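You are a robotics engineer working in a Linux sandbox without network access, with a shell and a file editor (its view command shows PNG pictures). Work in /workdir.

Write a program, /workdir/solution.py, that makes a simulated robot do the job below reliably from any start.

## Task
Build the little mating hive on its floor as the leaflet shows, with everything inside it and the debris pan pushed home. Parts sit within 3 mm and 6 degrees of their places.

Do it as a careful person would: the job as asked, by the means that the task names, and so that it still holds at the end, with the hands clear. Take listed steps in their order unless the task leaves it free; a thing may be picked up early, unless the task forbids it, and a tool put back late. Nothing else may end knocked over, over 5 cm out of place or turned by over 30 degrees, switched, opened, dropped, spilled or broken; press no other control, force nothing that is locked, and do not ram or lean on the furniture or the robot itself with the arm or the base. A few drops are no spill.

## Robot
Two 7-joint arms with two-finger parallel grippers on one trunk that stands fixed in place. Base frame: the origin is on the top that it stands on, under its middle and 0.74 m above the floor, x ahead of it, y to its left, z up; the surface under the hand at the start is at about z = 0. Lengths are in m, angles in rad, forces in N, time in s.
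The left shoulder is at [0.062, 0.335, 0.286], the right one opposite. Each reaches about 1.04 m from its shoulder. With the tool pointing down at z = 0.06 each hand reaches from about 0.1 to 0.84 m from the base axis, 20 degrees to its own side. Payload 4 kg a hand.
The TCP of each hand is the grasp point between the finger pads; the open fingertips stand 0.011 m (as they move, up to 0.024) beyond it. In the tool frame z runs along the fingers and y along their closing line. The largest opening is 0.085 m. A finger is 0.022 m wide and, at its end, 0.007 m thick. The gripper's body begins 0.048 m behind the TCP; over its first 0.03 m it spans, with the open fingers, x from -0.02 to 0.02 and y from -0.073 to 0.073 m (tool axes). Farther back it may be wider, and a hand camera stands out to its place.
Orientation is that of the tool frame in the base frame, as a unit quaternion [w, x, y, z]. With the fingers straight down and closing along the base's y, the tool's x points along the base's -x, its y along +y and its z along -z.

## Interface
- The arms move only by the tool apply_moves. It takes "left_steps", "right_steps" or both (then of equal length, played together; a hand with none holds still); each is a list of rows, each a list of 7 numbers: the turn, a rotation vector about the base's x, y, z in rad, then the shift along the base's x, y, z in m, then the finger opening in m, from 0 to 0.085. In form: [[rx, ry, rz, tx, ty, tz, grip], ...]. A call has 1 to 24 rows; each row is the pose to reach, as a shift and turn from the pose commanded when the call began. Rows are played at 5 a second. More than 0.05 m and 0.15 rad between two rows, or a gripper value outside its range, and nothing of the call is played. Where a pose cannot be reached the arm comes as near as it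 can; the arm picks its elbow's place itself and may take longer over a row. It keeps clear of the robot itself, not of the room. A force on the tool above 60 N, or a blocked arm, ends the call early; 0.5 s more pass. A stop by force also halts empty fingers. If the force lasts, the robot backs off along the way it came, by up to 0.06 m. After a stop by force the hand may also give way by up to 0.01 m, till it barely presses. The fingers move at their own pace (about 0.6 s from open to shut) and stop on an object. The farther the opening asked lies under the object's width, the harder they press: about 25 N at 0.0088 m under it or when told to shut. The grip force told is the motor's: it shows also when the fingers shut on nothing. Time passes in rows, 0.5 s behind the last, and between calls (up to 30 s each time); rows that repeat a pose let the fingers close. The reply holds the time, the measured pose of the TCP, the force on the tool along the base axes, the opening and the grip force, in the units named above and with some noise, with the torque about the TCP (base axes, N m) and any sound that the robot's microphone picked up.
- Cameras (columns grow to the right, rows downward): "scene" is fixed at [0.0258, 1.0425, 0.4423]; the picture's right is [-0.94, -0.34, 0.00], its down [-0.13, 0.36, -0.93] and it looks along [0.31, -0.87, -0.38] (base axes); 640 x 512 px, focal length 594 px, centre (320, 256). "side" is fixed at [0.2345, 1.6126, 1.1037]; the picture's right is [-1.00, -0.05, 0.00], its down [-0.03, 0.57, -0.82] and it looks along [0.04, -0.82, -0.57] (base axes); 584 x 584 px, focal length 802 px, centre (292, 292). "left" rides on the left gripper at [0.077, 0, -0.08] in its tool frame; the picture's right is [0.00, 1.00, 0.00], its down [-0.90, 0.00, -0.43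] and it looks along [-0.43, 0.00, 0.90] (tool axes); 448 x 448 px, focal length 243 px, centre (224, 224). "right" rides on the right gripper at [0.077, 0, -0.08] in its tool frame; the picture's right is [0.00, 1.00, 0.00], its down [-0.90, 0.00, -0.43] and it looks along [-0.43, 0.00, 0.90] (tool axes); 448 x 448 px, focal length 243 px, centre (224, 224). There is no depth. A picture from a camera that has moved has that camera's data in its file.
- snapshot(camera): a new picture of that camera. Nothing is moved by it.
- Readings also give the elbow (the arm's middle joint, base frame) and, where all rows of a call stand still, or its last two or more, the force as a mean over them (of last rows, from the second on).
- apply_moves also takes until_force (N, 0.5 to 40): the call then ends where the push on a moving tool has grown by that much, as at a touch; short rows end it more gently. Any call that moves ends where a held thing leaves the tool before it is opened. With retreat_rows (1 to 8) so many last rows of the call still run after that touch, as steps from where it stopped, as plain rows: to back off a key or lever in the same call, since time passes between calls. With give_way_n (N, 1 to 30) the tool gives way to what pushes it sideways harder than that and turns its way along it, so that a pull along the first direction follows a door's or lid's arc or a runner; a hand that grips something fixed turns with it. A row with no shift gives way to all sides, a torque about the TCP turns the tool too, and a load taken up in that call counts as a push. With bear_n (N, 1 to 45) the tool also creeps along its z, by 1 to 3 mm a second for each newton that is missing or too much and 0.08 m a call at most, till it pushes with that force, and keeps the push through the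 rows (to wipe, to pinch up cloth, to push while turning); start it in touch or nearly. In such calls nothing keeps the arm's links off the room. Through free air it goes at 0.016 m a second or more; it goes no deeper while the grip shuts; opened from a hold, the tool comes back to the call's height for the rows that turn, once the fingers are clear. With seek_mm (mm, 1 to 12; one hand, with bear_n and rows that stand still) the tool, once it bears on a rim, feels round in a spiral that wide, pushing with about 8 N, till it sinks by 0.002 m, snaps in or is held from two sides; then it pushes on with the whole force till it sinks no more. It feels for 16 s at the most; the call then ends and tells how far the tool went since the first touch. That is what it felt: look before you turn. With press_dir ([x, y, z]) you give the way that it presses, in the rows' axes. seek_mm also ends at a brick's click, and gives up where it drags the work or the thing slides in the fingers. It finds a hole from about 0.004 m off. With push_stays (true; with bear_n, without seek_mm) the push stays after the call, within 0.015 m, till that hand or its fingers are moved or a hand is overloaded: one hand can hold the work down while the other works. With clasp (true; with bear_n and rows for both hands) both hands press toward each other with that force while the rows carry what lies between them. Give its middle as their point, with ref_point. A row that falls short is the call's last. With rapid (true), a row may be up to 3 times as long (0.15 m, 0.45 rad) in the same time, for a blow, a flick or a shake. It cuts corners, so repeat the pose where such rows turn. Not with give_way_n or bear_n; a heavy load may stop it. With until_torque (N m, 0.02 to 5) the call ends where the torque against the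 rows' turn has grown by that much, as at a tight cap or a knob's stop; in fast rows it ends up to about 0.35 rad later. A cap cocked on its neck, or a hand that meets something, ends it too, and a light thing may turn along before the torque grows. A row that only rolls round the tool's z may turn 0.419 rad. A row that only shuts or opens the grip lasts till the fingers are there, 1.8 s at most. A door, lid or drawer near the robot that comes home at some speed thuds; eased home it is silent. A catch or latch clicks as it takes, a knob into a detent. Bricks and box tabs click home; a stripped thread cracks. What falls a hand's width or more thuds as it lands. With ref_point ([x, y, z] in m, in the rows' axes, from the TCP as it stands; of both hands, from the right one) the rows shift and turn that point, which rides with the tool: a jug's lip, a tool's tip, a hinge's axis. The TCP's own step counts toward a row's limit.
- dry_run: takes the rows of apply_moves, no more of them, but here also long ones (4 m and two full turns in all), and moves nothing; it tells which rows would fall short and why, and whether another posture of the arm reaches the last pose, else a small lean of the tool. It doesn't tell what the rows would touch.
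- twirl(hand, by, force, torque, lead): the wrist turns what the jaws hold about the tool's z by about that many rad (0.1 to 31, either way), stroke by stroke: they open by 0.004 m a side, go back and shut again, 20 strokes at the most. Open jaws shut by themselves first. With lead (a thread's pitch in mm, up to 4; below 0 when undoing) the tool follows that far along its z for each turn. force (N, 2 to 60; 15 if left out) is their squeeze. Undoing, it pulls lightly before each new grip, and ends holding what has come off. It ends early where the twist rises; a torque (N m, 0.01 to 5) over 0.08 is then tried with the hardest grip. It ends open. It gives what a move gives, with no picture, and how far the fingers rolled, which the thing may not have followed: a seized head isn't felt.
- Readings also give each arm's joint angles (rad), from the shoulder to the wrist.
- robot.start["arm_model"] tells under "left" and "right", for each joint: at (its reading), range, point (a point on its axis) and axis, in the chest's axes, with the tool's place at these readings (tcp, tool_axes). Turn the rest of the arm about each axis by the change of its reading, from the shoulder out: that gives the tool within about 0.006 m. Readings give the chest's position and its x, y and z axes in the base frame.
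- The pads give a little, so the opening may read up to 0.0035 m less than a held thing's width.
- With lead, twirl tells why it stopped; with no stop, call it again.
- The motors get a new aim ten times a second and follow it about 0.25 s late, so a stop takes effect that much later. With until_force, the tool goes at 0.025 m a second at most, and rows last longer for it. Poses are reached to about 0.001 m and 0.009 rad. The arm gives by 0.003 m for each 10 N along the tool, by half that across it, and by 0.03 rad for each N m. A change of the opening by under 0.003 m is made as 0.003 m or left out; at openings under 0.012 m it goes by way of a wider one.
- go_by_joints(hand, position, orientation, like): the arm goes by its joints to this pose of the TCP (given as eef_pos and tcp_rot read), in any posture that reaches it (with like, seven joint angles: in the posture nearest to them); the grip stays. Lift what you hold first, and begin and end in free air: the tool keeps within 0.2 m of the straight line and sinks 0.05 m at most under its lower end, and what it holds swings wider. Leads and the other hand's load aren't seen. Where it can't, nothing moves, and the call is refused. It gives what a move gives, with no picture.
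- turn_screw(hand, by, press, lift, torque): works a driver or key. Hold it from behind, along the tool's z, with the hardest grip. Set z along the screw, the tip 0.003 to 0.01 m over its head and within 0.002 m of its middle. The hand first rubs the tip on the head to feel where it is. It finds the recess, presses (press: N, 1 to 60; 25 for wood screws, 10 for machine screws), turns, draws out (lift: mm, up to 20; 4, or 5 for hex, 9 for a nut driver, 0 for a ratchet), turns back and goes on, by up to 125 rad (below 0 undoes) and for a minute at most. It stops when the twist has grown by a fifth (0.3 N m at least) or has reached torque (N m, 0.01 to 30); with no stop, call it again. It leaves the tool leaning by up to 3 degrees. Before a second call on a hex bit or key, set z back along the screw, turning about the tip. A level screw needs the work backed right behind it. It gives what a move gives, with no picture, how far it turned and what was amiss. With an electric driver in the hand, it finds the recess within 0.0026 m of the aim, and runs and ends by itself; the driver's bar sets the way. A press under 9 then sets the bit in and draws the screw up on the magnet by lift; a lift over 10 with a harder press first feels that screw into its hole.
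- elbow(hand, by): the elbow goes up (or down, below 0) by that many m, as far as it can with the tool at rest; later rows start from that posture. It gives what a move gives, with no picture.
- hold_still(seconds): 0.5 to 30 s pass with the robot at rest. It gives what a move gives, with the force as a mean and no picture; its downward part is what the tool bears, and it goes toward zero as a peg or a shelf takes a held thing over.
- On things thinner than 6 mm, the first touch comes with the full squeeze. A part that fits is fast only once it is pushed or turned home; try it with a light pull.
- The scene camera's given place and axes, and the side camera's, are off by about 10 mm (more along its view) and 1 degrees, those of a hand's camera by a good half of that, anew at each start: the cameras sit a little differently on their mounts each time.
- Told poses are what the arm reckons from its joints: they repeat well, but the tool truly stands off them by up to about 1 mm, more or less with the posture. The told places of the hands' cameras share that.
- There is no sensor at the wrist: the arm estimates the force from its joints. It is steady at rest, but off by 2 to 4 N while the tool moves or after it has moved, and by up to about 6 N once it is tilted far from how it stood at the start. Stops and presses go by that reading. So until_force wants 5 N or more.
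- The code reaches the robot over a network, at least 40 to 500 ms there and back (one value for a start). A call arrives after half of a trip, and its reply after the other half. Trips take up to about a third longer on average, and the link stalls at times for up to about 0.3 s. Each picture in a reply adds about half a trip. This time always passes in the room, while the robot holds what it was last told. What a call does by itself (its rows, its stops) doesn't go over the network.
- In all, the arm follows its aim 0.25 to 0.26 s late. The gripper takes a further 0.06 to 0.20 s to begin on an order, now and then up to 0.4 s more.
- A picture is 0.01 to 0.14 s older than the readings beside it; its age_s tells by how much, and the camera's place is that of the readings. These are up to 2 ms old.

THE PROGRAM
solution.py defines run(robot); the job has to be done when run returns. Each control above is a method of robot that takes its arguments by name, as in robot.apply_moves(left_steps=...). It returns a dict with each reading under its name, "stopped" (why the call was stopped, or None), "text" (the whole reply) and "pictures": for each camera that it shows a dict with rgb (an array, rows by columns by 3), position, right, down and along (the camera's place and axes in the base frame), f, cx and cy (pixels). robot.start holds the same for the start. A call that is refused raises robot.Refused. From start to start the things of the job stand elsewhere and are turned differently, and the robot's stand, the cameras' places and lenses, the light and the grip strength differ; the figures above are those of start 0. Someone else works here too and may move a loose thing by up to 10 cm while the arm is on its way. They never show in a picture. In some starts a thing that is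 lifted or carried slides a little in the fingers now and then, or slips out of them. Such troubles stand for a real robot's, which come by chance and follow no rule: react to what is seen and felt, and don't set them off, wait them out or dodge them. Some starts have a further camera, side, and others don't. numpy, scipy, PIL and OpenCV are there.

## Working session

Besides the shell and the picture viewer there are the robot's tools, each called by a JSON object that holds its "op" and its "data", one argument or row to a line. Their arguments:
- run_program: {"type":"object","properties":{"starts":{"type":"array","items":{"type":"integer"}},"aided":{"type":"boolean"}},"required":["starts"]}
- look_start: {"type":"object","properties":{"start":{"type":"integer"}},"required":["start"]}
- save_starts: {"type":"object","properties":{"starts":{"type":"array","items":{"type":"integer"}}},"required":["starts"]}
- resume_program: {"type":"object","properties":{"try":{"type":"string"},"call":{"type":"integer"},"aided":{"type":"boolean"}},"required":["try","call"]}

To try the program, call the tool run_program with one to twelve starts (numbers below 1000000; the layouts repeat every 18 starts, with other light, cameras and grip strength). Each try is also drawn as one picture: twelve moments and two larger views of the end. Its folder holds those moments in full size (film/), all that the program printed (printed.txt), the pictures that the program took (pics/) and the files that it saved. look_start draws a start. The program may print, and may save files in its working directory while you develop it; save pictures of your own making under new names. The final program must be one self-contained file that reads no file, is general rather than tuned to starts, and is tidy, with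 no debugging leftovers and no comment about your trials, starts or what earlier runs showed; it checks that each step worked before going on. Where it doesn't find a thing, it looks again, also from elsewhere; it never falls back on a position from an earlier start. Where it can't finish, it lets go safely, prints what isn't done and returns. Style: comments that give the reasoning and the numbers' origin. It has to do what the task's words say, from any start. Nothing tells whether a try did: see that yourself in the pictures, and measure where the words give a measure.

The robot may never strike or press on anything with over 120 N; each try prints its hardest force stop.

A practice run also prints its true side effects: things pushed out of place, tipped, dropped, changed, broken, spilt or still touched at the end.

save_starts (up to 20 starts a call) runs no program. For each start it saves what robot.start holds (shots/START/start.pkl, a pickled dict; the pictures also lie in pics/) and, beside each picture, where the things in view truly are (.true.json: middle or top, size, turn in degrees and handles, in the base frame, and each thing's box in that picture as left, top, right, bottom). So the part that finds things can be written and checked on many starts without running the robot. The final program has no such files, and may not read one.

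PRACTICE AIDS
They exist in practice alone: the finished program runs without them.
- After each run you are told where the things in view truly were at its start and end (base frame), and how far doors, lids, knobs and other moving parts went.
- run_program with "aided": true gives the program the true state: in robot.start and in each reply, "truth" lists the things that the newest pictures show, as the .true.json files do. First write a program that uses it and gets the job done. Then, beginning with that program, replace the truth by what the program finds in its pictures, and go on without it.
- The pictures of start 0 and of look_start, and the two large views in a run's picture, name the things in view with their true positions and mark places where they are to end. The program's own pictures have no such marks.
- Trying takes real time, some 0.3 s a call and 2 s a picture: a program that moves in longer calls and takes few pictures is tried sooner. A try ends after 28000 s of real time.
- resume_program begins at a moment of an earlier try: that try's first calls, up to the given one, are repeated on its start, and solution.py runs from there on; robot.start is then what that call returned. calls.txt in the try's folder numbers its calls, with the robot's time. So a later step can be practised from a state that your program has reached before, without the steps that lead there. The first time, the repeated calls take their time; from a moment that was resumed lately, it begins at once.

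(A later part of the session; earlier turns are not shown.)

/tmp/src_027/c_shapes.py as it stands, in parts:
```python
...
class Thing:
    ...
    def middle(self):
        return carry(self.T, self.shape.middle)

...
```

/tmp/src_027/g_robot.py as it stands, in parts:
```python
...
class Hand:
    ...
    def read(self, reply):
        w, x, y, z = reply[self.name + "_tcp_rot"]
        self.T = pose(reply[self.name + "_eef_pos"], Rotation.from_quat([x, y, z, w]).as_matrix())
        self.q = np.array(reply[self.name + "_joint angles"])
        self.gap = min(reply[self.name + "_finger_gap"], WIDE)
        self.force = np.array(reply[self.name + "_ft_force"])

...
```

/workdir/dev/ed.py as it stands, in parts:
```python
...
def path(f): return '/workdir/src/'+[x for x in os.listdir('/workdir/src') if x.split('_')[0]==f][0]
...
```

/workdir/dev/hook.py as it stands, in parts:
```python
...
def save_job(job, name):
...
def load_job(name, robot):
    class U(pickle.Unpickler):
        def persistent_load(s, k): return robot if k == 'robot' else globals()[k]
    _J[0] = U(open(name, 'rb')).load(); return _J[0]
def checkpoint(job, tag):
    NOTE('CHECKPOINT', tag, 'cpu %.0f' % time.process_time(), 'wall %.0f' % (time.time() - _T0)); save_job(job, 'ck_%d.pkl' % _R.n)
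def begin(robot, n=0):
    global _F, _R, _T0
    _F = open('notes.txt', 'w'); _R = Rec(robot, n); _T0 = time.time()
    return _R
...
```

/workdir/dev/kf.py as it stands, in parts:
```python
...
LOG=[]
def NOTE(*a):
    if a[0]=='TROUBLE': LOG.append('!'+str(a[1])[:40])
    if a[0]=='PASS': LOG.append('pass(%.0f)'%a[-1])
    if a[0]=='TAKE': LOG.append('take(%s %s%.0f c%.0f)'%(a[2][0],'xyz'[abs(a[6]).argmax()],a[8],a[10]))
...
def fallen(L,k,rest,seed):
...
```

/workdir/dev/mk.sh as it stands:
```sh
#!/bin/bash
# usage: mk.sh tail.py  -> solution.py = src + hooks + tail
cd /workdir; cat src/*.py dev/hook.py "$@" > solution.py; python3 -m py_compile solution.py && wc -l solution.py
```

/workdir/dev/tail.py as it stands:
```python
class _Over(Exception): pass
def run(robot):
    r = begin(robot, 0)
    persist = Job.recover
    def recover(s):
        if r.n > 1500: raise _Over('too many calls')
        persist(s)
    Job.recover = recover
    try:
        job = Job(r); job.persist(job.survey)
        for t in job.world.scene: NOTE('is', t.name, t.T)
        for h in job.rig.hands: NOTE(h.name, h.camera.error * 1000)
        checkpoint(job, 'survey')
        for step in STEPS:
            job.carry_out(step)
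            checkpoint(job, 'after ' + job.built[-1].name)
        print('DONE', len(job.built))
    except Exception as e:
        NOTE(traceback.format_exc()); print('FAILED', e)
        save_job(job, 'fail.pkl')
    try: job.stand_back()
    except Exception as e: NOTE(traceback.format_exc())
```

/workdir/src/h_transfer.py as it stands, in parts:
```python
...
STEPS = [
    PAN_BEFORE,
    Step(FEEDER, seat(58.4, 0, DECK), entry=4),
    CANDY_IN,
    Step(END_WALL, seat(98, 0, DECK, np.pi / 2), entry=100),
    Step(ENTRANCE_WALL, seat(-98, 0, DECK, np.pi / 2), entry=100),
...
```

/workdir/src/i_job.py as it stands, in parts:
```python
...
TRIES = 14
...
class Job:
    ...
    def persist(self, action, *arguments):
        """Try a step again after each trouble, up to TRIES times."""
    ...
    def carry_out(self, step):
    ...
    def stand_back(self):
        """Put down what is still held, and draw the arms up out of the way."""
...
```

```bash
cd /workdir; ls /tmp/kin | sed 's/_.*//' | sort -n | uniq -c | tr '\n' ' '; cat > dev/kf2.py <<'E'
import sys; _b=sys.argv; sys.argv=['x']
exec(open('/workdir/dev/kf.py').read())
rng0=np.random.default_rng(int(_b[1]))
Ls=[L for L in range(18) if os.path.exists(f'/tmp/kin/{L}_14.pkl')]
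CASES=[(1,'x'),(1,'y'),(1,'y'),(2,'x'),(2,'y'),(4,'x'),(5,'x'),(6,'X'),(7,'f'),(8,'y'),(8,'x'),(9,'f'),(11,'f'),(13,'c'),(13,'c'),(13,'u'),(12,'0'),(14,'0')]
for i in range(int(_b[2])):
    k,rest=CASES[i%len(CASES)]; L=int(rng0.choice(Ls)); seed=int(rng0.integers(1000))
    job,part=fallen(L,k,rest,seed); upgrade_=hasattr(job.world,'easel'); LOG.clear(); t0=time.time(); TRIES=3; at=part.middle()
    try: job.persist(job.place,STEPS[k]); res='ok'
    except Trouble as e: res='GAVE UP'
    except Exception: res='EXC '+traceback.format_exc()[-600:]
    print((L,k,rest,seed),part.name,np.round(at[:2],2),res,'%.0fs'%(time.time()-t0),' '.join(LOG),flush=True)
E
nohup python3 dev/kf2.py 1 54 > /tmp/kf2_1.txt 2>&1 &
cat > dev/tail_resume.py <<'E'
def run(robot):
    cfg = eval(open('/workdir/dev/cfg.txt').read())
    r = begin(robot, cfg['call'])
    try:
        job = load_job('/workdir/runs/%s/%s' % (cfg['try'], cfg['file']), r)
        for h in job.rig.hands: h.read(robot.start)
        for step in STEPS[len(job.built):cfg.get('upto', 15)]:
            job.carry_out(step)
            checkpoint(job, 'after ' + job.built[-1].name)
        print('DONE', len(job.built))
    except Exception as e:
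        NOTE(traceback.format_exc()); print('FAILED', e)
        save_job(job, 'fail.pkl')
    try: job.stand_back()
    except Exception as e: NOTE(traceback.format_exc())
E
echo "{'try':'027_start38','call':893,'file':'fail.pkl'}" > dev/cfg.txt; dev/mk.sh dev/tail_resume.py; sed -n '890,896p' runs/027_start38/calls.txt | cut -c1-150; sleep 45; cat /tmp/kf2_1.txt
```

```text
     15 0      15 1      15 3      15 5      15 7       9 9      15 11      15 15 3191 solution.py
890 1786.5 s go_by_joints
891 1790.2 s go_by_joints
892 1791.3 s hold_still
893 1791.5 s snapshot
894 1824.8 s go_by_joints
895 1828.3 s go_by_joints
896 1831.8 s go_by_joints
(5, 1, 'x', 511) feeder [ 0.41 -0.42] ok 2s take(r x69 c6)
```

```bash
cd /workdir; ls; ls runs | tail -5; ps aux | grep -E "kf2|python" | head; tail -20 /tmp/kf2_1.txt; wc -l src/*.py
```

```text
__pycache__
dev
pics
runs
shots
solution.py
src
start0
027_start35
027_start36
027_start37
027_start38
027_start41
agent    13145  0.0  0.0   4320  2620 ?        S    02:41   0:00 grep -E kf2|python
(5, 1, 'x', 511) feeder [ 0.41 -0.42] ok 2s take(r x69 c6)
   105 src/a_geometry.py
   115 src/b_arm.py
   296 src/c_shapes.py
   481 src/d_vision.py
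   109 src/dd_hunt.py
   254 src/e_world.py
   320 src/f_planning.py
   260 src/g_robot.py
   258 src/h_transfer.py
   911 src/i_job.py
  3109 total
```

{"op": "resume_program", "data": {
  "try": "027_start38",
  "call": 893,
  "aided": true
}}

```text
start 38: the program ran to its end; ended at 2058 s after 130 calls; force stops 0; side effects: none; picture: runs/028_start38/film.png
truly, at the start (base frame, m): hive floor middle [0.217, 0.03, 0.067], turned 172.0 degrees; debris pan middle [0.433, 0.214, 0.014], turned -5.0 degrees; notched side wall middle [0.262, 0.276, 0.058], turned -94.0 degrees; notched side wall middle [0.305, 0.272, 0.058], turned -94.0 degrees; entrance wall middle [0.174, 0.282, 0.058], turned -94.0 degrees; end wall middle [0.218, 0.279, 0.058], turned -94.0 degrees; wax frame middle [0.261, -0.216, 0.051], turned -78.0 degrees; wax frame middle [0.251, -0.171, 0.051], turned -78.0 degrees; wax frame middle [0.241, -0.126, 0.051], turned -78.0 degrees; queen excluder middle [0.271, -0.261, 0.057], turned -78.0 degrees; feeder middle [0.195, -0.509, 0.04], turned -108.0 degrees; bee candy middle [0.261, -0.407, 0.017], turned 70.0 degrees; crown board middle [0.372, 0.547, 0.011], turned -42.0 degrees; queen cell middle [0.435, 0.392, 0.022], turned 7.0 degrees; entrance block middle [0.051, 0.443, 0.012], turned -59.0 degrees; hive roof middle [0.472, -0.459, 0.029], turned 96.0 degrees
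truly, at the end (base frame, m): hive floor middle [0.363, -0.012, 0.067], turned 150.0 degrees; debris pan middle [0.36, 0.016, 0.018], turned 150.0 degrees; notched side wall middle [0.32, -0.054, 0.076], turned 150.0 degrees; notched side wall middle [0.378, 0.047, 0.076], turned 150.0 degrees; entrance wall middle [0.433, -0.052, 0.076], turned -120.0 degrees; end wall middle [0.264, 0.046, 0.076], turned -120.0 degrees; wax frame middle [0.406, -0.036, 0.082], turned 150.0 degrees; wax frame middle [0.378, -0.02, 0.082], turned 150.0 degrees; wax frame middle [0.349, -0.004, 0.082], turned 150.0 degrees; queen excluder middle [0.329, 0.008, 0.076], turned -30.0 degrees; feeder middle [0.3, 0.026, 0.066], turned 150.0 degrees; bee candy middle [0.301, 0.026, 0.047], turned 150.0 degrees; crown board middle [0.349, -0.003, 0.137], turned 150.0 degrees; queen cell middle [0.391, -0.028, 0.124], turned -49.0 degrees; entrance block middle [0.445, -0.058, 0.038], turned 150.0 degrees; hive roof middle [0.348, -0.006, 0.147], turned 150.0 degrees
DONE 15
```

```bash
cd /workdir; cat dev/mk.sh; cat src/a_geometry.py src/b_arm.py src/c_shapes.py
```

```text
#!/bin/bash
# usage: mk.sh tail.py  -> solution.py = src + hooks + tail
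cd /workdir; cat src/*.py dev/hook.py "$@" > solution.py; python3 -m py_compile solution.py && wc -l solution.py
import collections
import contextlib
import copy
import functools
import itertools
import math

import cv2
import numpy as np
from scipy import ndimage
from scipy.sparse.csgraph import dijkstra
from scipy.spatial import ConvexHull, KDTree
from scipy.spatial.transform import Rotation

# ----------------------------------------------------------------------------
# Poses.  A pose is a 4 x 4 matrix; lengths are in metres, angles in radians.
# ----------------------------------------------------------------------------
MM = 0.001
EX, EY, EZ = np.eye(3)
HANDS = ("left", "right")
DICE = np.random.default_rng(0)
QUARTER_TURNS = Rotation.create_group("O").as_matrix().round()


def unit(v):
    v = np.asarray(v, float)
    return v / np.linalg.norm(v, axis=-1, keepdims=True)


def turn(vector):
    """The rotation matrix of a rotation vector."""
    return cv2.Rodrigues(np.asarray(vector, float))[0]


def turn_of(rotation):
    """The rotation vector of a rotation matrix."""
    return Rotation.from_matrix(rotation[:3, :3]).as_rotvec()


def pose(place=(0, 0, 0), rotation=None):
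    out = np.eye(4)
    out[:3, 3] = place
    if rotation is not None:
        out[:3, :3] = rotation
    return out


def poses_of(rotations, places):
    """A stack of poses."""
    out = np.tile(np.eye(4), (*rotations.shape[:-2], 1, 1))
    out[..., :3, :3], out[..., :3, 3] = rotations, places
    return out


def flat(x, y, yaw=0.0, z=0.0):
    """The pose of an upright thing."""
    return pose((x, y, z), turn(EZ * yaw))


def inverse(T):
    return pose(-T[:3, :3].T @ T[:3, 3], T[:3, :3].T)


def carry(T, points):
    """The points of a thing that stands at T."""
    return points @ T[:3, :3].T + T[:3, 3]


def shifted(T, by):
    """T moved along the outer axes; either may be a stack."""
    shift = np.zeros((*np.shape(by)[:-1], 4, 4))
    shift[..., :3, 3] = by
    return T + shift


def nudge(step):
    """The small motion [turn, shift] as a pose."""
    return pose(step[3:], turn(step[:3]))


def yaw_of(T):
    return math.atan2(T[1, 0], T[0, 0])


def wrap(angle):
    return (angle + np.pi) % (2 * np.pi) - np.pi


def apart(A, B):
    """The distance and the angle between two poses."""
    cosine = (np.trace(A[:3, :3].T @ B[:3, :3]) - 1) / 2
    return np.linalg.norm(A[:3, 3] - B[:3, 3]), math.acos(min(1.0, max(-1.0, cosine)))


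def differ(A, B, distance, angle):
    """Whether two poses are more than this distance or this angle apart."""
    return bool(np.greater(apart(A, B), (distance, angle)).any())


def between(A, B, share):
    """The pose that lies this share of the straight way from A to B."""
    way = turn_of(B[:3, :3] @ A[:3, :3].T)
    return pose(A[:3, 3] + share * (B[:3, 3] - A[:3, 3]), turn(share * way) @ A[:3, :3])


# ----------------------------------------------------------------------------
# The arms.  All functions work on stacks of postures at once.
# ----------------------------------------------------------------------------
def spins(axis, angles):
    """Rotation matrices about one axis, by Rodrigues' formula."""
    K = np.cross(np.eye(3), axis)
    angles = np.asarray(angles, float)[..., None, None]
    return np.eye(3) + np.sin(angles) * K + (1 - np.cos(angles)) * (K @ K)


def euler_zyz(R, flipped):
    """The angles of Rz Ry Rz = R: the set with the small first turn, or the other."""
    angles = np.stack([np.arctan2(R[:, 1, 2], R[:, 0, 2]), np.arccos(np.clip(R[:, 2, 2], -1, 1)),
                       np.arctan2(R[:, 2, 1], -R[:, 2, 0])], 1)
    other = wrap(angles * [1, -1, 1] + [np.pi, 0, np.pi])
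    return np.where(flipped(angles)[:, None], other, angles)


class Arm:
    """The kinematics of one arm, from the model that the robot tells."""

    def __init__(self, start, hand):
        model = start["arm_model"][hand]
        chest = pose(start["chest position"], np.array(start["chest axes"]).T)
        points = carry(chest, np.array(model["point"]))
        axes = unit(np.array(model["axis"]) @ chest[:3, :3].T)
        tool = chest @ pose(model["tcp"], Rotation.from_matrix(np.array(model["tool_axes"]).T).as_matrix())
        # Turn every joint back to zero, where the arm stands straight up.
        for j in reversed(range(7)):
            R = turn(-model["at"][j] * axes[j])
            back = pose(points[j] - R @ points[j], R)
            points[j + 1:], axes[j + 1:], tool = carry(back, points[j + 1:]), axes[j + 1:] @ R.T, back @ tool
        self.points, self.axes, self.straight = points, axes, tool
        self.signs = np.sign(axes.sum(1))
        self.low, self.high = np.array(model["range"]).T
        self.shoulder = np.array([*points[0, :2], points[1, 2]])
        self.upper, self.fore, self.wrist = np.diff([*points[[1, 3, 5], 2], tool[2, 3]])
        # Column, upper arm, forearm and wrist, each with the link that carries it; the
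        # joints between them are thicker.  The flange lies 0.15 m behind the TCP.
        shoulder, elbow, wrist = (np.array([points[j - 1, 0], points[j - 1, 1] / 2 + points[j + 1, 1] / 2, points[j, 2]]) for j in (1, 3, 5))
        limbs = [(0, chain([*points[0, :2], 0.02], shoulder, 0.050)), (0, chain(shoulder, shoulder, 0.062)),
                 (1, chain(shoulder, elbow, 0.051)[1:-1]), (2, chain(elbow, elbow, 0.062)),
                 (3, chain(elbow, wrist, 0.047)[1:-1]), (4, chain(wrist, wrist, 0.052)),
                 (5, chain(wrist, carry(tool, -0.16 * EZ), 0.042)[1:])]
        self.limbs = np.vstack([balls for _, balls in limbs])
        self.carriers = np.concatenate([[link] * len(balls) for link, balls in limbs])

    def links(self, q):
        """The motions of the seven links from the straight arm, and the tool's pose."""
        q = np.atleast_2d(q)
        out = np.zeros((len(q), 8, 4, 4))
        out[..., 3, 3] = 1
        for j in range(7):
            out[:, j, :3, :3] = R = spins(self.axes[j], q[:, j])
            out[:, j, :3, 3] = self.points[j] - R @ self.points[j]
            if j:
                out[:, j] = out[:, j - 1] @ out[:, j]
        out[:, 7] = out[:, 6] @ self.straight
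        return out

    def tool(self, q):
        return self.links(q)[0, 7]

    def balls(self, q, gap, load=np.zeros((0, 4))):
        """For each posture the balls of the arm, then of the hand, then of its load."""
        links = self.links(q)
        hand = np.vstack([open_hand(gap), load])
        limbs = np.einsum("nbij,bj->nbi", links[:, self.carriers, :3], np.c_[self.limbs[:, :3], np.ones(len(self.limbs))])
        centres = np.concatenate([limbs, hand[:, :3] @ links[:, 7, :3, :3].swapaxes(1, 2) + links[:, 7, None, :3, 3]], 1)
        return np.dstack([centres, np.tile(np.r_[self.limbs[:, 3], hand[:, 3]], (len(links), 1))])

    def settle(self, q, goals, rounds=6):
        """The postures near q that reach the goals (damped Newton steps), and which do."""
        q = np.array(q, float)
        for step in range(rounds + 1):
            links = self.links(q)
            tools = links[:, 7]
            miss = np.c_[goals[:, :3, 3] - tools[:, :3, 3],
                         0.3 * Rotation.from_matrix(goals[:, :3, :3] @ tools[:, :3, :3].swapaxes(-1, -2)).as_rotvec()]
            size = np.linalg.norm(miss, axis=1)
            if step == rounds or size.max() < 1e-5:
                return q, size < 2e-4
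            axes = np.einsum("njab,jb->nja", links[:, :7, :3, :3], self.axes)
            points = np.einsum("njab,jb->nja", links[:, :7, :3, :3], self.points) + links[:, :7, :3, 3]
            J = np.concatenate([np.cross(axes, tools[:, None, :3, 3] - points), 0.3 * axes], 2)
            q += np.clip(J @ np.linalg.solve(J.swapaxes(-1, -2) @ J + 2e-5 * np.eye(6), miss[..., None]), -0.3, 0.3)[..., 0]

    def solve(self, goals, swivel, flip=False):
        """Postures for the goals with the elbow swung sideways from upright by swivel."""
        goals = np.asarray(goals).reshape(-1, 4, 4)
        swivel = np.broadcast_to(swivel, len(goals))[:, None]
        reach = goals[:, :3, 3] - self.wrist * goals[:, :3, 2] - self.shoulder
        span = np.linalg.norm(reach, axis=1, keepdims=True)
        cosine = (span ** 2 - self.upper ** 2 - self.fore ** 2) / (2 * self.upper * self.fore)
        bend = np.arccos(np.clip(cosine, -0.99, 0.9999))
        lift = np.arctan2(self.fore * np.sin(bend), self.upper + self.fore * np.cos(bend))
        along = reach / span
        side = unit(np.cross(EZ, along) + 1e-9)
        out = np.cos(swivel) * np.cross(along, side) + np.sin(swivel) * side
        upper, hinge = np.cos(lift) * along + np.sin(lift) * out, np.cross(out, along)
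        R = np.stack([np.cross(hinge, upper), hinge, upper], 2)
        shoulder = euler_zyz(R, lambda a: abs(a[:, 2]) > np.pi / 2)
        rest = (R @ spins(EY, bend[:, 0])).swapaxes(-1, -2) @ goals[:, :3, :3] @ self.straight[:3, :3].T
        wrist = euler_zyz(rest, lambda a: (abs(a[:, 0]) > np.pi / 2) != flip)
        q = np.c_[shoulder, bend, wrist] * self.signs
        good = (abs(cosine[:, 0]) < 1) & (self.slack(q) > -0.1)
        if good.any():
            q[good], good[good] = self.settle(q[good], goals[good])
        return q, good & (self.slack(q) > 0.02)

    def slack(self, q):
        """How far the nearest joint is from its stop."""
        return np.minimum(q - self.low, self.high - q).min(-1)



# ----------------------------------------------------------------------------
# Shapes.  Every thing is a few coloured boxes and upright rods, written down
# in millimetres as measured in close pictures; the origin is under its middle.
# ----------------------------------------------------------------------------
WOOD, GREEN, BLUE, YELLOW, RED, ORANGE, CREAM, GREY, BROWN, PAPER, VENEER, PLAIN = range(12)


def box(x, y, z, colour):
    """A box.  A single number for x or y means from minus to plus that much."""
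    spans = [(-s, s) if np.isscalar(s) else sorted(s) for s in (x, y, z)]
    return [[*np.transpose(spans).ravel(), colour, 0]]


def rod(x, y, radius, z, colour, corner=False):
    """An upright rod; of one that rounds off a corner only the outer quarter shows."""
    return [[x - radius, y - radius, z[0], x + radius, y + radius, z[1], colour, 1 + corner]]


def mirrored(solids, *axes):
    """The solids with their mirror images along each of the axes."""
    for axis in axes:
        images = np.array(solids, float)
        images[:, [axis, axis + 3]] = -images[:, [axis + 3, axis]]
        solids = solids + images.tolist()
    return solids


def ring(x, y, radius, z):
    """The outline of a hole."""
    return [(x + radius * math.cos(a), y + radius * math.sin(a), z) for a in np.linspace(0, 2 * np.pi, 17)]


def steps(length, spacing):
    """Evenly spread shares of a length, at most this far apart."""
    count = max(1, math.ceil(length / spacing))
    return (np.arange(count) + 0.5) / count


class Shape:
    """Solids, with points on their edges (to fit) and on their skin (to recognise).

    An edge's row has the point, the direction, the way in to where the bevelled edge shows,
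    and the edge's number.  turns tells in how many ways round the shape looks the same.
    """

    def __init__(self, solids, marks=(), spacing=2.5 * MM, bevel=0.0, turns=1):
        solids, self.bevel, self.turns = np.array(solids, float), bevel * MM, turns
        self.low, self.high = solids[:, :3] * MM, solids[:, 3:6] * MM
        self.colours, self.round, self.corner = solids[:, 6].astype(int), solids[:, 7] > 0, solids[:, 7] > 1
        self.middles, self.halves = (self.low + self.high) / 2, (self.high - self.low) / 2
        self.least, self.most = self.low.min(0), self.high.max(0)
        self.middle, self.half = (self.least + self.most) / 2, (self.most - self.least) / 2
        self.radius, self.spacing = np.linalg.norm(self.half), spacing
        edges = [edge for i in range(len(solids)) for edge in (self.rims if self.round[i] else self.ridges)(i)]
        edges += [[[*(a + b) / 2, *unit(b - a), 0, 0, 0] for a, b in itertools.pairwise(np.array(line) * MM)] for line in marks]
        self.edges = np.array([[*row, number] for number, edge in enumerate(edges) for row in edge])
        skin = np.vstack([self.faces(i, self.radius / 16) for i in range(len(solids))])
        self.skin = skin[self.distance(skin[:, :3] + 0.1 * MM * skin[:, 3:6]) > 0]

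    def balls(self):
        """Eighty small balls spread over the shape, corners first, to stand for it when it is carried."""
        points = np.vstack([self.edges[:, :3], self.skin[:, :3]])
        away, chosen = np.linalg.norm(points - self.middle, axis=1), []
        for _ in range(80):
            chosen.append(points[away.argmax()])
            to_newest = np.linalg.norm(points - chosen[-1], axis=1)
            away = np.minimum(away, to_newest) if chosen[1:] else to_newest
        return np.c_[chosen, np.full(80, away.max() / 4)]

    def flips(self):
        """The ways round in which it takes up about the same room; colours hardly tell them apart."""
        turns = QUARTER_TURNS[(abs(abs(QUARTER_TURNS) @ self.half - self.half) < 0.13 * self.half.max()).all(1)]
        # A board with battens on it is turned over about the board.
        heights = {round(z, 3) for z in (self.middle[2], self.middles[self.halves.prod(1).argmax(), 2])}
        return np.vstack([poses_of(turns, (np.eye(3) - turns) @ [*self.middle[:2], z]) for z in heights])

    def telltale(self):
        """The shape with none of its edges but those that a half turn doesn't bring onto others."""
        shape, points = copy.copy(self), self.edges[:, :3]
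        shape.edges = self.edges[KDTree(points).query(points * [-1, -1, 1])[0] > self.spacing]
        return shape

    def hull(self):
        return ConvexHull(np.vstack([self.edges[:, :3], self.skin[:, :3]])).equations

    def rested(self, T):
        """The pose, tipped and lowered so that the side of its hull that is under its middle lies on the table."""
        normals, depths = self.hull[:, :3] @ T[:3, :3].T, -self.hull @ [*self.middle, 1]
        side = np.argmax(-normals[:, 2] / depths)
        axis = np.cross(normals[side], -EZ) + 1e-12
        R = turn(unit(axis) * math.asin(min(1, np.linalg.norm(axis)))) @ T[:3, :3]
        return pose([*carry(T, self.middle)[:2], depths[side]] - R @ self.middle, R)

    def ridges(self, i):
        """A box's edges, but not where they lie flush with a neighbour."""
        for axis in np.flatnonzero(self.halves[i] > 1.6 * MM):
            along, across, upward = np.roll(np.eye(3), -axis, 0)
            sides = [a * across + b * upward for a, b in itertools.product((-1, 1), repeat=2)]
            shares = 2 * steps(2 * self.halves[i, axis], self.spacing)[:, None] - 1
            for side in sides:
                points = self.middles[i] + self.halves[i] * (side + shares * along)
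                filled = sum(self.distance(points + 0.1 * MM * probe) == 0 for probe in sides)
                yield np.c_[points, np.tile(along, (len(points), 1)), np.outer(filled == 1, -side / 2)][filled % 2 == 1]

    def radials(self, i, angles):
        """The directions from a rod's axis at these angles, as far as it shows there."""
        radials = np.c_[np.cos(angles), np.sin(angles)]
        return radials[(radials * self.middles[i, :2] * self.corner[i] >= 0).all(1)]

    def rims(self, i):
        radius = self.halves[i, 0]
        for z, inward in (self.low[i, 2], 0.5), (self.high[i, 2], -0.5):
            yield [[*(self.middles[i, :2] + radius * out), z, -out[1], out[0], 0, *-out / 2, inward]
                   for out in self.radials(i, 2 * np.pi * steps(2 * np.pi * radius, self.spacing / 2))]

    def faces(self, i, spacing):
        """Point, normal and colour on the faces of a solid."""
        found = []
        for axis, sign in itertools.product(range(3), (-1, 1)):
            shares = [[sign] if k == axis else 2 * steps(2 * self.halves[i, k], spacing) - 1 for k in range(3)]
            points = np.array(list(itertools.product(*shares)))
            normals = np.tile(sign * np.eye(3)[axis], (len(points), 1))
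            if self.round[i]:
                # Squeeze the square onto the circle.
                points[:, :2] *= np.sqrt(1 - points[:, 1::-1] ** 2 / 2)
                normals = normals if axis == 2 else points * [1, 1, 0]
            if np.prod(np.delete(self.halves[i], axis)) > spacing ** 2 / 8:
                found.append(np.c_[self.middles[i] + self.halves[i] * points, normals, np.full(len(points), self.colours[i])])
        return np.vstack(found + [np.zeros((0, 7))])

    def outlines(self, eye):
        """The edges, with the lines where the rods turn away from this eye."""
        found = [self.edges]
        for i in np.flatnonzero(self.round):
            middle, half = self.middles[i], self.halves[i]
            away = np.linalg.norm((eye - middle)[:2])
            if away > 1.5 * half[0]:
                angles = math.atan2(*(eye - middle)[1::-1]) + np.array([-1, 1]) * math.acos(half[0] / away)
                for out in self.radials(i, angles):
                    found.append([[*(middle + half * [*out, 2 * s - 1]), *EZ, 0, 0, 0, -len(found)] for s in steps(2 * half[2], 1.5 * MM)])
        return np.vstack(found)

    def distance(self, points):
        """How far the points lie outside; zero within."""
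        corner = self.halves[:, 0] * self.round
        x, y, z = (np.maximum(abs(points[:, k, None] - self.middles[:, k]) - self.halves[:, k] + (k < 2) * corner, 0)
                   for k in range(3))
        return np.sqrt((np.maximum(np.sqrt(x * x + y * y) - corner, 0) ** 2 + z * z).min(1))

    def hits(self, eye, rays):
        """At what multiple of each ray from the eye the shape begins (inf for a miss)."""
        out = np.full(len(rays), np.inf)
        pace = 1 / np.where(abs(rays) < 1e-9, 1e-9, rays)
        ends = (self.least - eye) * pace, (self.most - eye) * pace
        near = np.flatnonzero(np.minimum(*ends).max(1).clip(0) < np.maximum(*ends).min(1))
        # The solids are taken a hair smaller, so that none hides its own edges.
        ends = [[(limit[:, k] - eye[k]) * pace[near, k, None] for limit in (self.low + 1e-4, self.high - 1e-4)] for k in range(3)]
        enter = np.maximum.reduce([np.minimum(*pair) for pair in ends])
        leave = np.minimum.reduce([np.maximum(*pair) for pair in ends])
        for i in np.flatnonzero(self.round):
            offset, level = (eye - self.middles[i])[:2], rays[near, :2]
            a, b = (level ** 2).sum(1) + 1e-12, level @ offset
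            root = np.sqrt(np.maximum(b * b - a * (offset @ offset - (self.halves[i, 0] - 2e-4) ** 2), 0))
            enter[:, i], leave[:, i] = np.maximum(enter[:, i], (-b - root) / a), np.minimum(leave[:, i], (root - b) / a)
        out[near] = np.where((enter < leave) & (leave > 0), enter, np.inf).min(1)
        return out


def tray(x, y, height, wall, radius, colour):
    """An open box with rounded corners."""
    return (box(x - wall, y - wall, (0, wall), colour) + mirrored(box((x - wall, x), y - radius, (0, height), colour), 0)
            + mirrored(box(x - radius, (y - wall, y), (0, height), colour), 1)
            + mirrored(rod(x - radius, y - radius, radius, (0, height), colour, True), 0, 1))


# The floor: x runs from the entrance to the feeder end, the pan's slot opens toward -y.
DECK, EAVES = 26, 126
POST = (box((89, 107), (49, 67), (DECK, EAVES), WOOD)
        + box((82, 89), (49, 53.4), (DECK, EAVES), WOOD) + box((82, 89), (62.6, 67), (DECK, EAVES), WOOD)
        + box((89, 93.4), (42, 49), (DECK, EAVES), WOOD) + box((102.6, 107), (42, 49), (DECK, EAVES), WOOD))
FLOOR = Shape(
    box(107, 67, (0, 4), BROWN) + mirrored(box((71, 107), 67, (4, 18), WOOD), 0) + box(71, (46, 67), (4, 18), WOOD)
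    + box(107, 67, (18, DECK), WOOD) + mirrored(POST, 0, 1)
    + rod(98, 58, 3, (EAVES, 134), PLAIN) + rod(-98, -58, 3, (EAVES, 134), PLAIN)
    + box((-140, -107), 41.5, (18, DECK), WOOD) + box((-78, 22), 40, (DECK, DECK + 0.3), GREY)
    + box((31, 35), 40, (DECK, 30), WOOD) + box((82, 86), 35, (DECK, 30), WOOD)
    + mirrored(box((40, 76), (46, 50), (DECK, 30), WOOD), 1)
    + box((-122, -118), 32, (DECK, 30), WOOD) + mirrored(box((-118, -104), (27.5, 32), (DECK, 30), WOOD), 1))
PAN = Shape(tray(69.5, 54.7, 12, 1, 3, GREY) + box(12, (-82, -54.7), (0, 3), GREY) + rod(0, -73, 8, (3, 28), RED))
FEEDER = Shape(tray(22.5, 45, 80, 2, 3.5, ORANGE), bevel=0.3, turns=2)
# The feeder again, with no edges but the hollow ones inside it.
LINING = Shape(box(22.5, 45, (0, 2), ORANGE) + mirrored(box((20.5, 22.5), 45, (2, 80), ORANGE), 0) + mirrored(box(20.5, (43, 45), (2, 80), ORANGE), 1))
LINING.edges = LINING.edges[~LINING.edges[:, 6:9].any(1)]
CANDY = Shape(box(16, 36, (0, 34), CREAM), bevel=0.8, turns=2)
END_WALL = Shape(box(48.5, 4, (0, 100), BLUE), bevel=0.45, turns=2)
ENTRANCE_WALL = Shape(box(48.5, 4, (12, 100), YELLOW) + mirrored(box((18, 48.5), 4, (0, 12), YELLOW), 0), bevel=0.45, turns=2)
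TEETH = (-88.5, -76.2), (-56, -43.3), (-23, -10.2), (10, 19.7), (28.1, 88.5)
SIDE_WALL = Shape(sum((box(tooth, 4, (90, 100), GREEN) for tooth in TEETH), box(88.5, 4, (0, 90), GREEN)), bevel=0.25)
EXCLUDER = Shape(box(3, 62, (90, 98), GREY) + box(2, 47, (0, 90), GREY), turns=2)
BLOCK = Shape(box(6, 25, (0, 24), RED), bevel=0.9, turns=2)
FRAME = Shape(box(9, 62, (77, 85), WOOD) + mirrored(box(6, (40, 46), (0, 77), WOOD), 1)
              + box(6, 40, (0, 5.5), WOOD) + box(1, 40, (5.5, 77), YELLOW), bevel=0.15, turns=2)
CROWN = Shape(box(107, 67, (0, 6), WOOD) + box(7, 50, (6, 22), WOOD) + mirrored(box((75, 89), 50, (6, 22), WOOD), 0),
              [ring(-49.6, 0, 7, 6), ring(98, 58, 4, 6), ring(-98, -58, 4, 6)])
CELL = Shape(rod(0, 0, 10.8, (31, 43), RED) + rod(0, 0, 6, (21, 31), RED) + rod(0, 0, 4.5, (5, 21), PLAIN) + rod(0, 0, 2, (0, 5), PLAIN), turns=24)
# Its wax tip is smooth.
CELL.edges = CELL.edges[CELL.edges[:, 2] > 20 * MM]
ROOF = Shape(box(114.5, 74.5, (0, 35), GREEN) + box(114.5, 74.5, (35, 37), GREY) + box(30, 7, (37, 57), BROWN), turns=2)

# What is on the table besides the parts: two racks with pegs, and a stand for the cell.
WALL_RACK = Shape(sum((mirrored(box((22, 38), (y + 5.3, y + 11), (8, 30), BROWN), 0, 1) for y in (-66, -22, 22, 66)),
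                      box(94, 85, (0, 8), BROWN)))
FRAME_RACK = Shape(sum((mirrored(box((x + 7, x + 13), (22, 38), (8, 30), BROWN), 0, 1) for x in (-69, -23, 23, 69)),
                       box(88, 60, (0, 8), BROWN)))
CELL_STAND = Shape(rod(0, 0, 19.5, (0, 4), BROWN) + rod(0, 0, 13.3, (4, 35), BROWN), [ring(0, 0, 6, 35)])
# The leaflet is a sheet that leans back by 30 degrees from its lower edge.
LEAFLET = Shape(box((0, 298), 207.5, (-1, 0), PAPER), spacing=8 * MM)
# From about its lower edge: its stand, the table top, and the two walls behind that.
EASEL = Shape(box((80, 190), 130, (0, 120), PLAIN), spacing=1.0)
TABLE = Shape(box((-686, 214), (-678, 680), (-1, 0), VENEER), spacing=8 * MM)
ROOM = Shape(box((234, 400), 900, (0, 1500), PLAIN) + box((-900, 400), (-900, -728), (0, 1500), PLAIN), spacing=1.0)
LEAN = pose((0, 0, 8 * MM), turn(-EY * math.radians(59.7)))


class Thing:
    """A shape at a pose, on the table or carried along by another thing or a hand."""

    def __init__(self, name, shape, at, on=None):
        self.name, self.shape, self.at, self.on = name, shape, at, on

    @property
    def T(self):
        return self.at if self.on is None else self.on.T @ self.at

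    @T.setter
    def T(self, value):
        self.at = value if self.on is None else inverse(self.on.T) @ value

    def fix_to(self, carrier):
        """From now on the thing goes with the carrier (None: stays where it is)."""
        here, self.on = self.T, carrier
        self.T = here

    def middle(self):
        return carry(self.T, self.shape.middle)

    def pivot(self):
        """The frame in which its small motions are reckoned: in a hand between the pads, else at its middle."""
        if self.on is None:
            return pose(self.middle())
        return pose(self.middle(), self.on.T[:3, :3]) if isinstance(self.on, Thing) else self.on.pads()

    def turn_toward(self, T):
        """Of the ways round that look the same, take the one nearest to this pose."""
        ways = [self.T @ flat(0, 0, 2 * np.pi * i / self.shape.turns) for i in range(self.shape.turns)]
        self.T = min(ways, key=lambda way: apart(way, T)[1])


# ----------------------------------------------------------------------------
# The robot's body as balls (x, y, z, radius), measured in pictures of it.
# ----------------------------------------------------------------------------
def chain(start, end, radius):
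    """Balls along a line, close enough to make a smooth rod."""
    count = math.ceil(math.dist(start, end) / (0.8 * radius)) + 1
    return np.c_[np.linspace(start, end, count), np.full(count, radius)]


def fingertip(gap):
    """How far the tips stand beyond the TCP: the fingers swing on links of 57 mm."""
    return math.sqrt((57 * MM) ** 2 - (gap / 2 - 5 * MM) ** 2) - 32 * MM


def finger_balls(gap):
    """Both fingers, in the tool frame: tip, pad, knuckle and the links behind."""
    y, z = gap / 2 / MM, fingertip(gap) / MM
    finger = [(x, y + 3.5, z - 3.5, 3.5) for x in (-8, -2.7, 2.7, 8)]
    finger += [(x, y + 6.3, z - back, 6.3) for x in (-5.5, 5.5) for back in (12, 21, 30)]
    finger += [(x, y + 7, z - 53, 7) for x in (-13, 13)]
    finger += [(0, y + 15, z - 44, 14), (0, y / 2 + 36, z / 2 - 58, 15), (0, 47 + y / 8, -62 - 0.66 * y, 16)]
    return np.vstack([finger, np.array(finger) * [1, -1, 1, 1]]) * MM


# The palm and the gripper's body, the camera on its bracket, and the box opposite.
HAND_BALLS = MM * np.vstack([
    chain((0, -22, -70), (0, 22, -70), 21), [(0, 0, -108, 41), (0, 0, -135, 41), (-44, 0, -95, 20), (-44, 0, -112, 20)],
    [(81, 0, -100, 22), (55, 0, -115, 18)], chain((52, -30, -157), (52, 30, -157), 22)])
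# The camera pole stands between the arms and leans back.
POLE_BALLS = MM * np.vstack([chain((0, 0, 10), (0, 0, 55), 52), chain((-30, 0, 75), (-110, 0, 75), 38),
                             chain((-80, 0, 90), (-380, 0, 900), 28)])
# The robot's own planner also keeps the arms out of the space above the pole.
TRUNK_BALLS = np.vstack([POLE_BALLS, MM * chain((-200, 0, 100), (-100, 0, 850), 45)])
```

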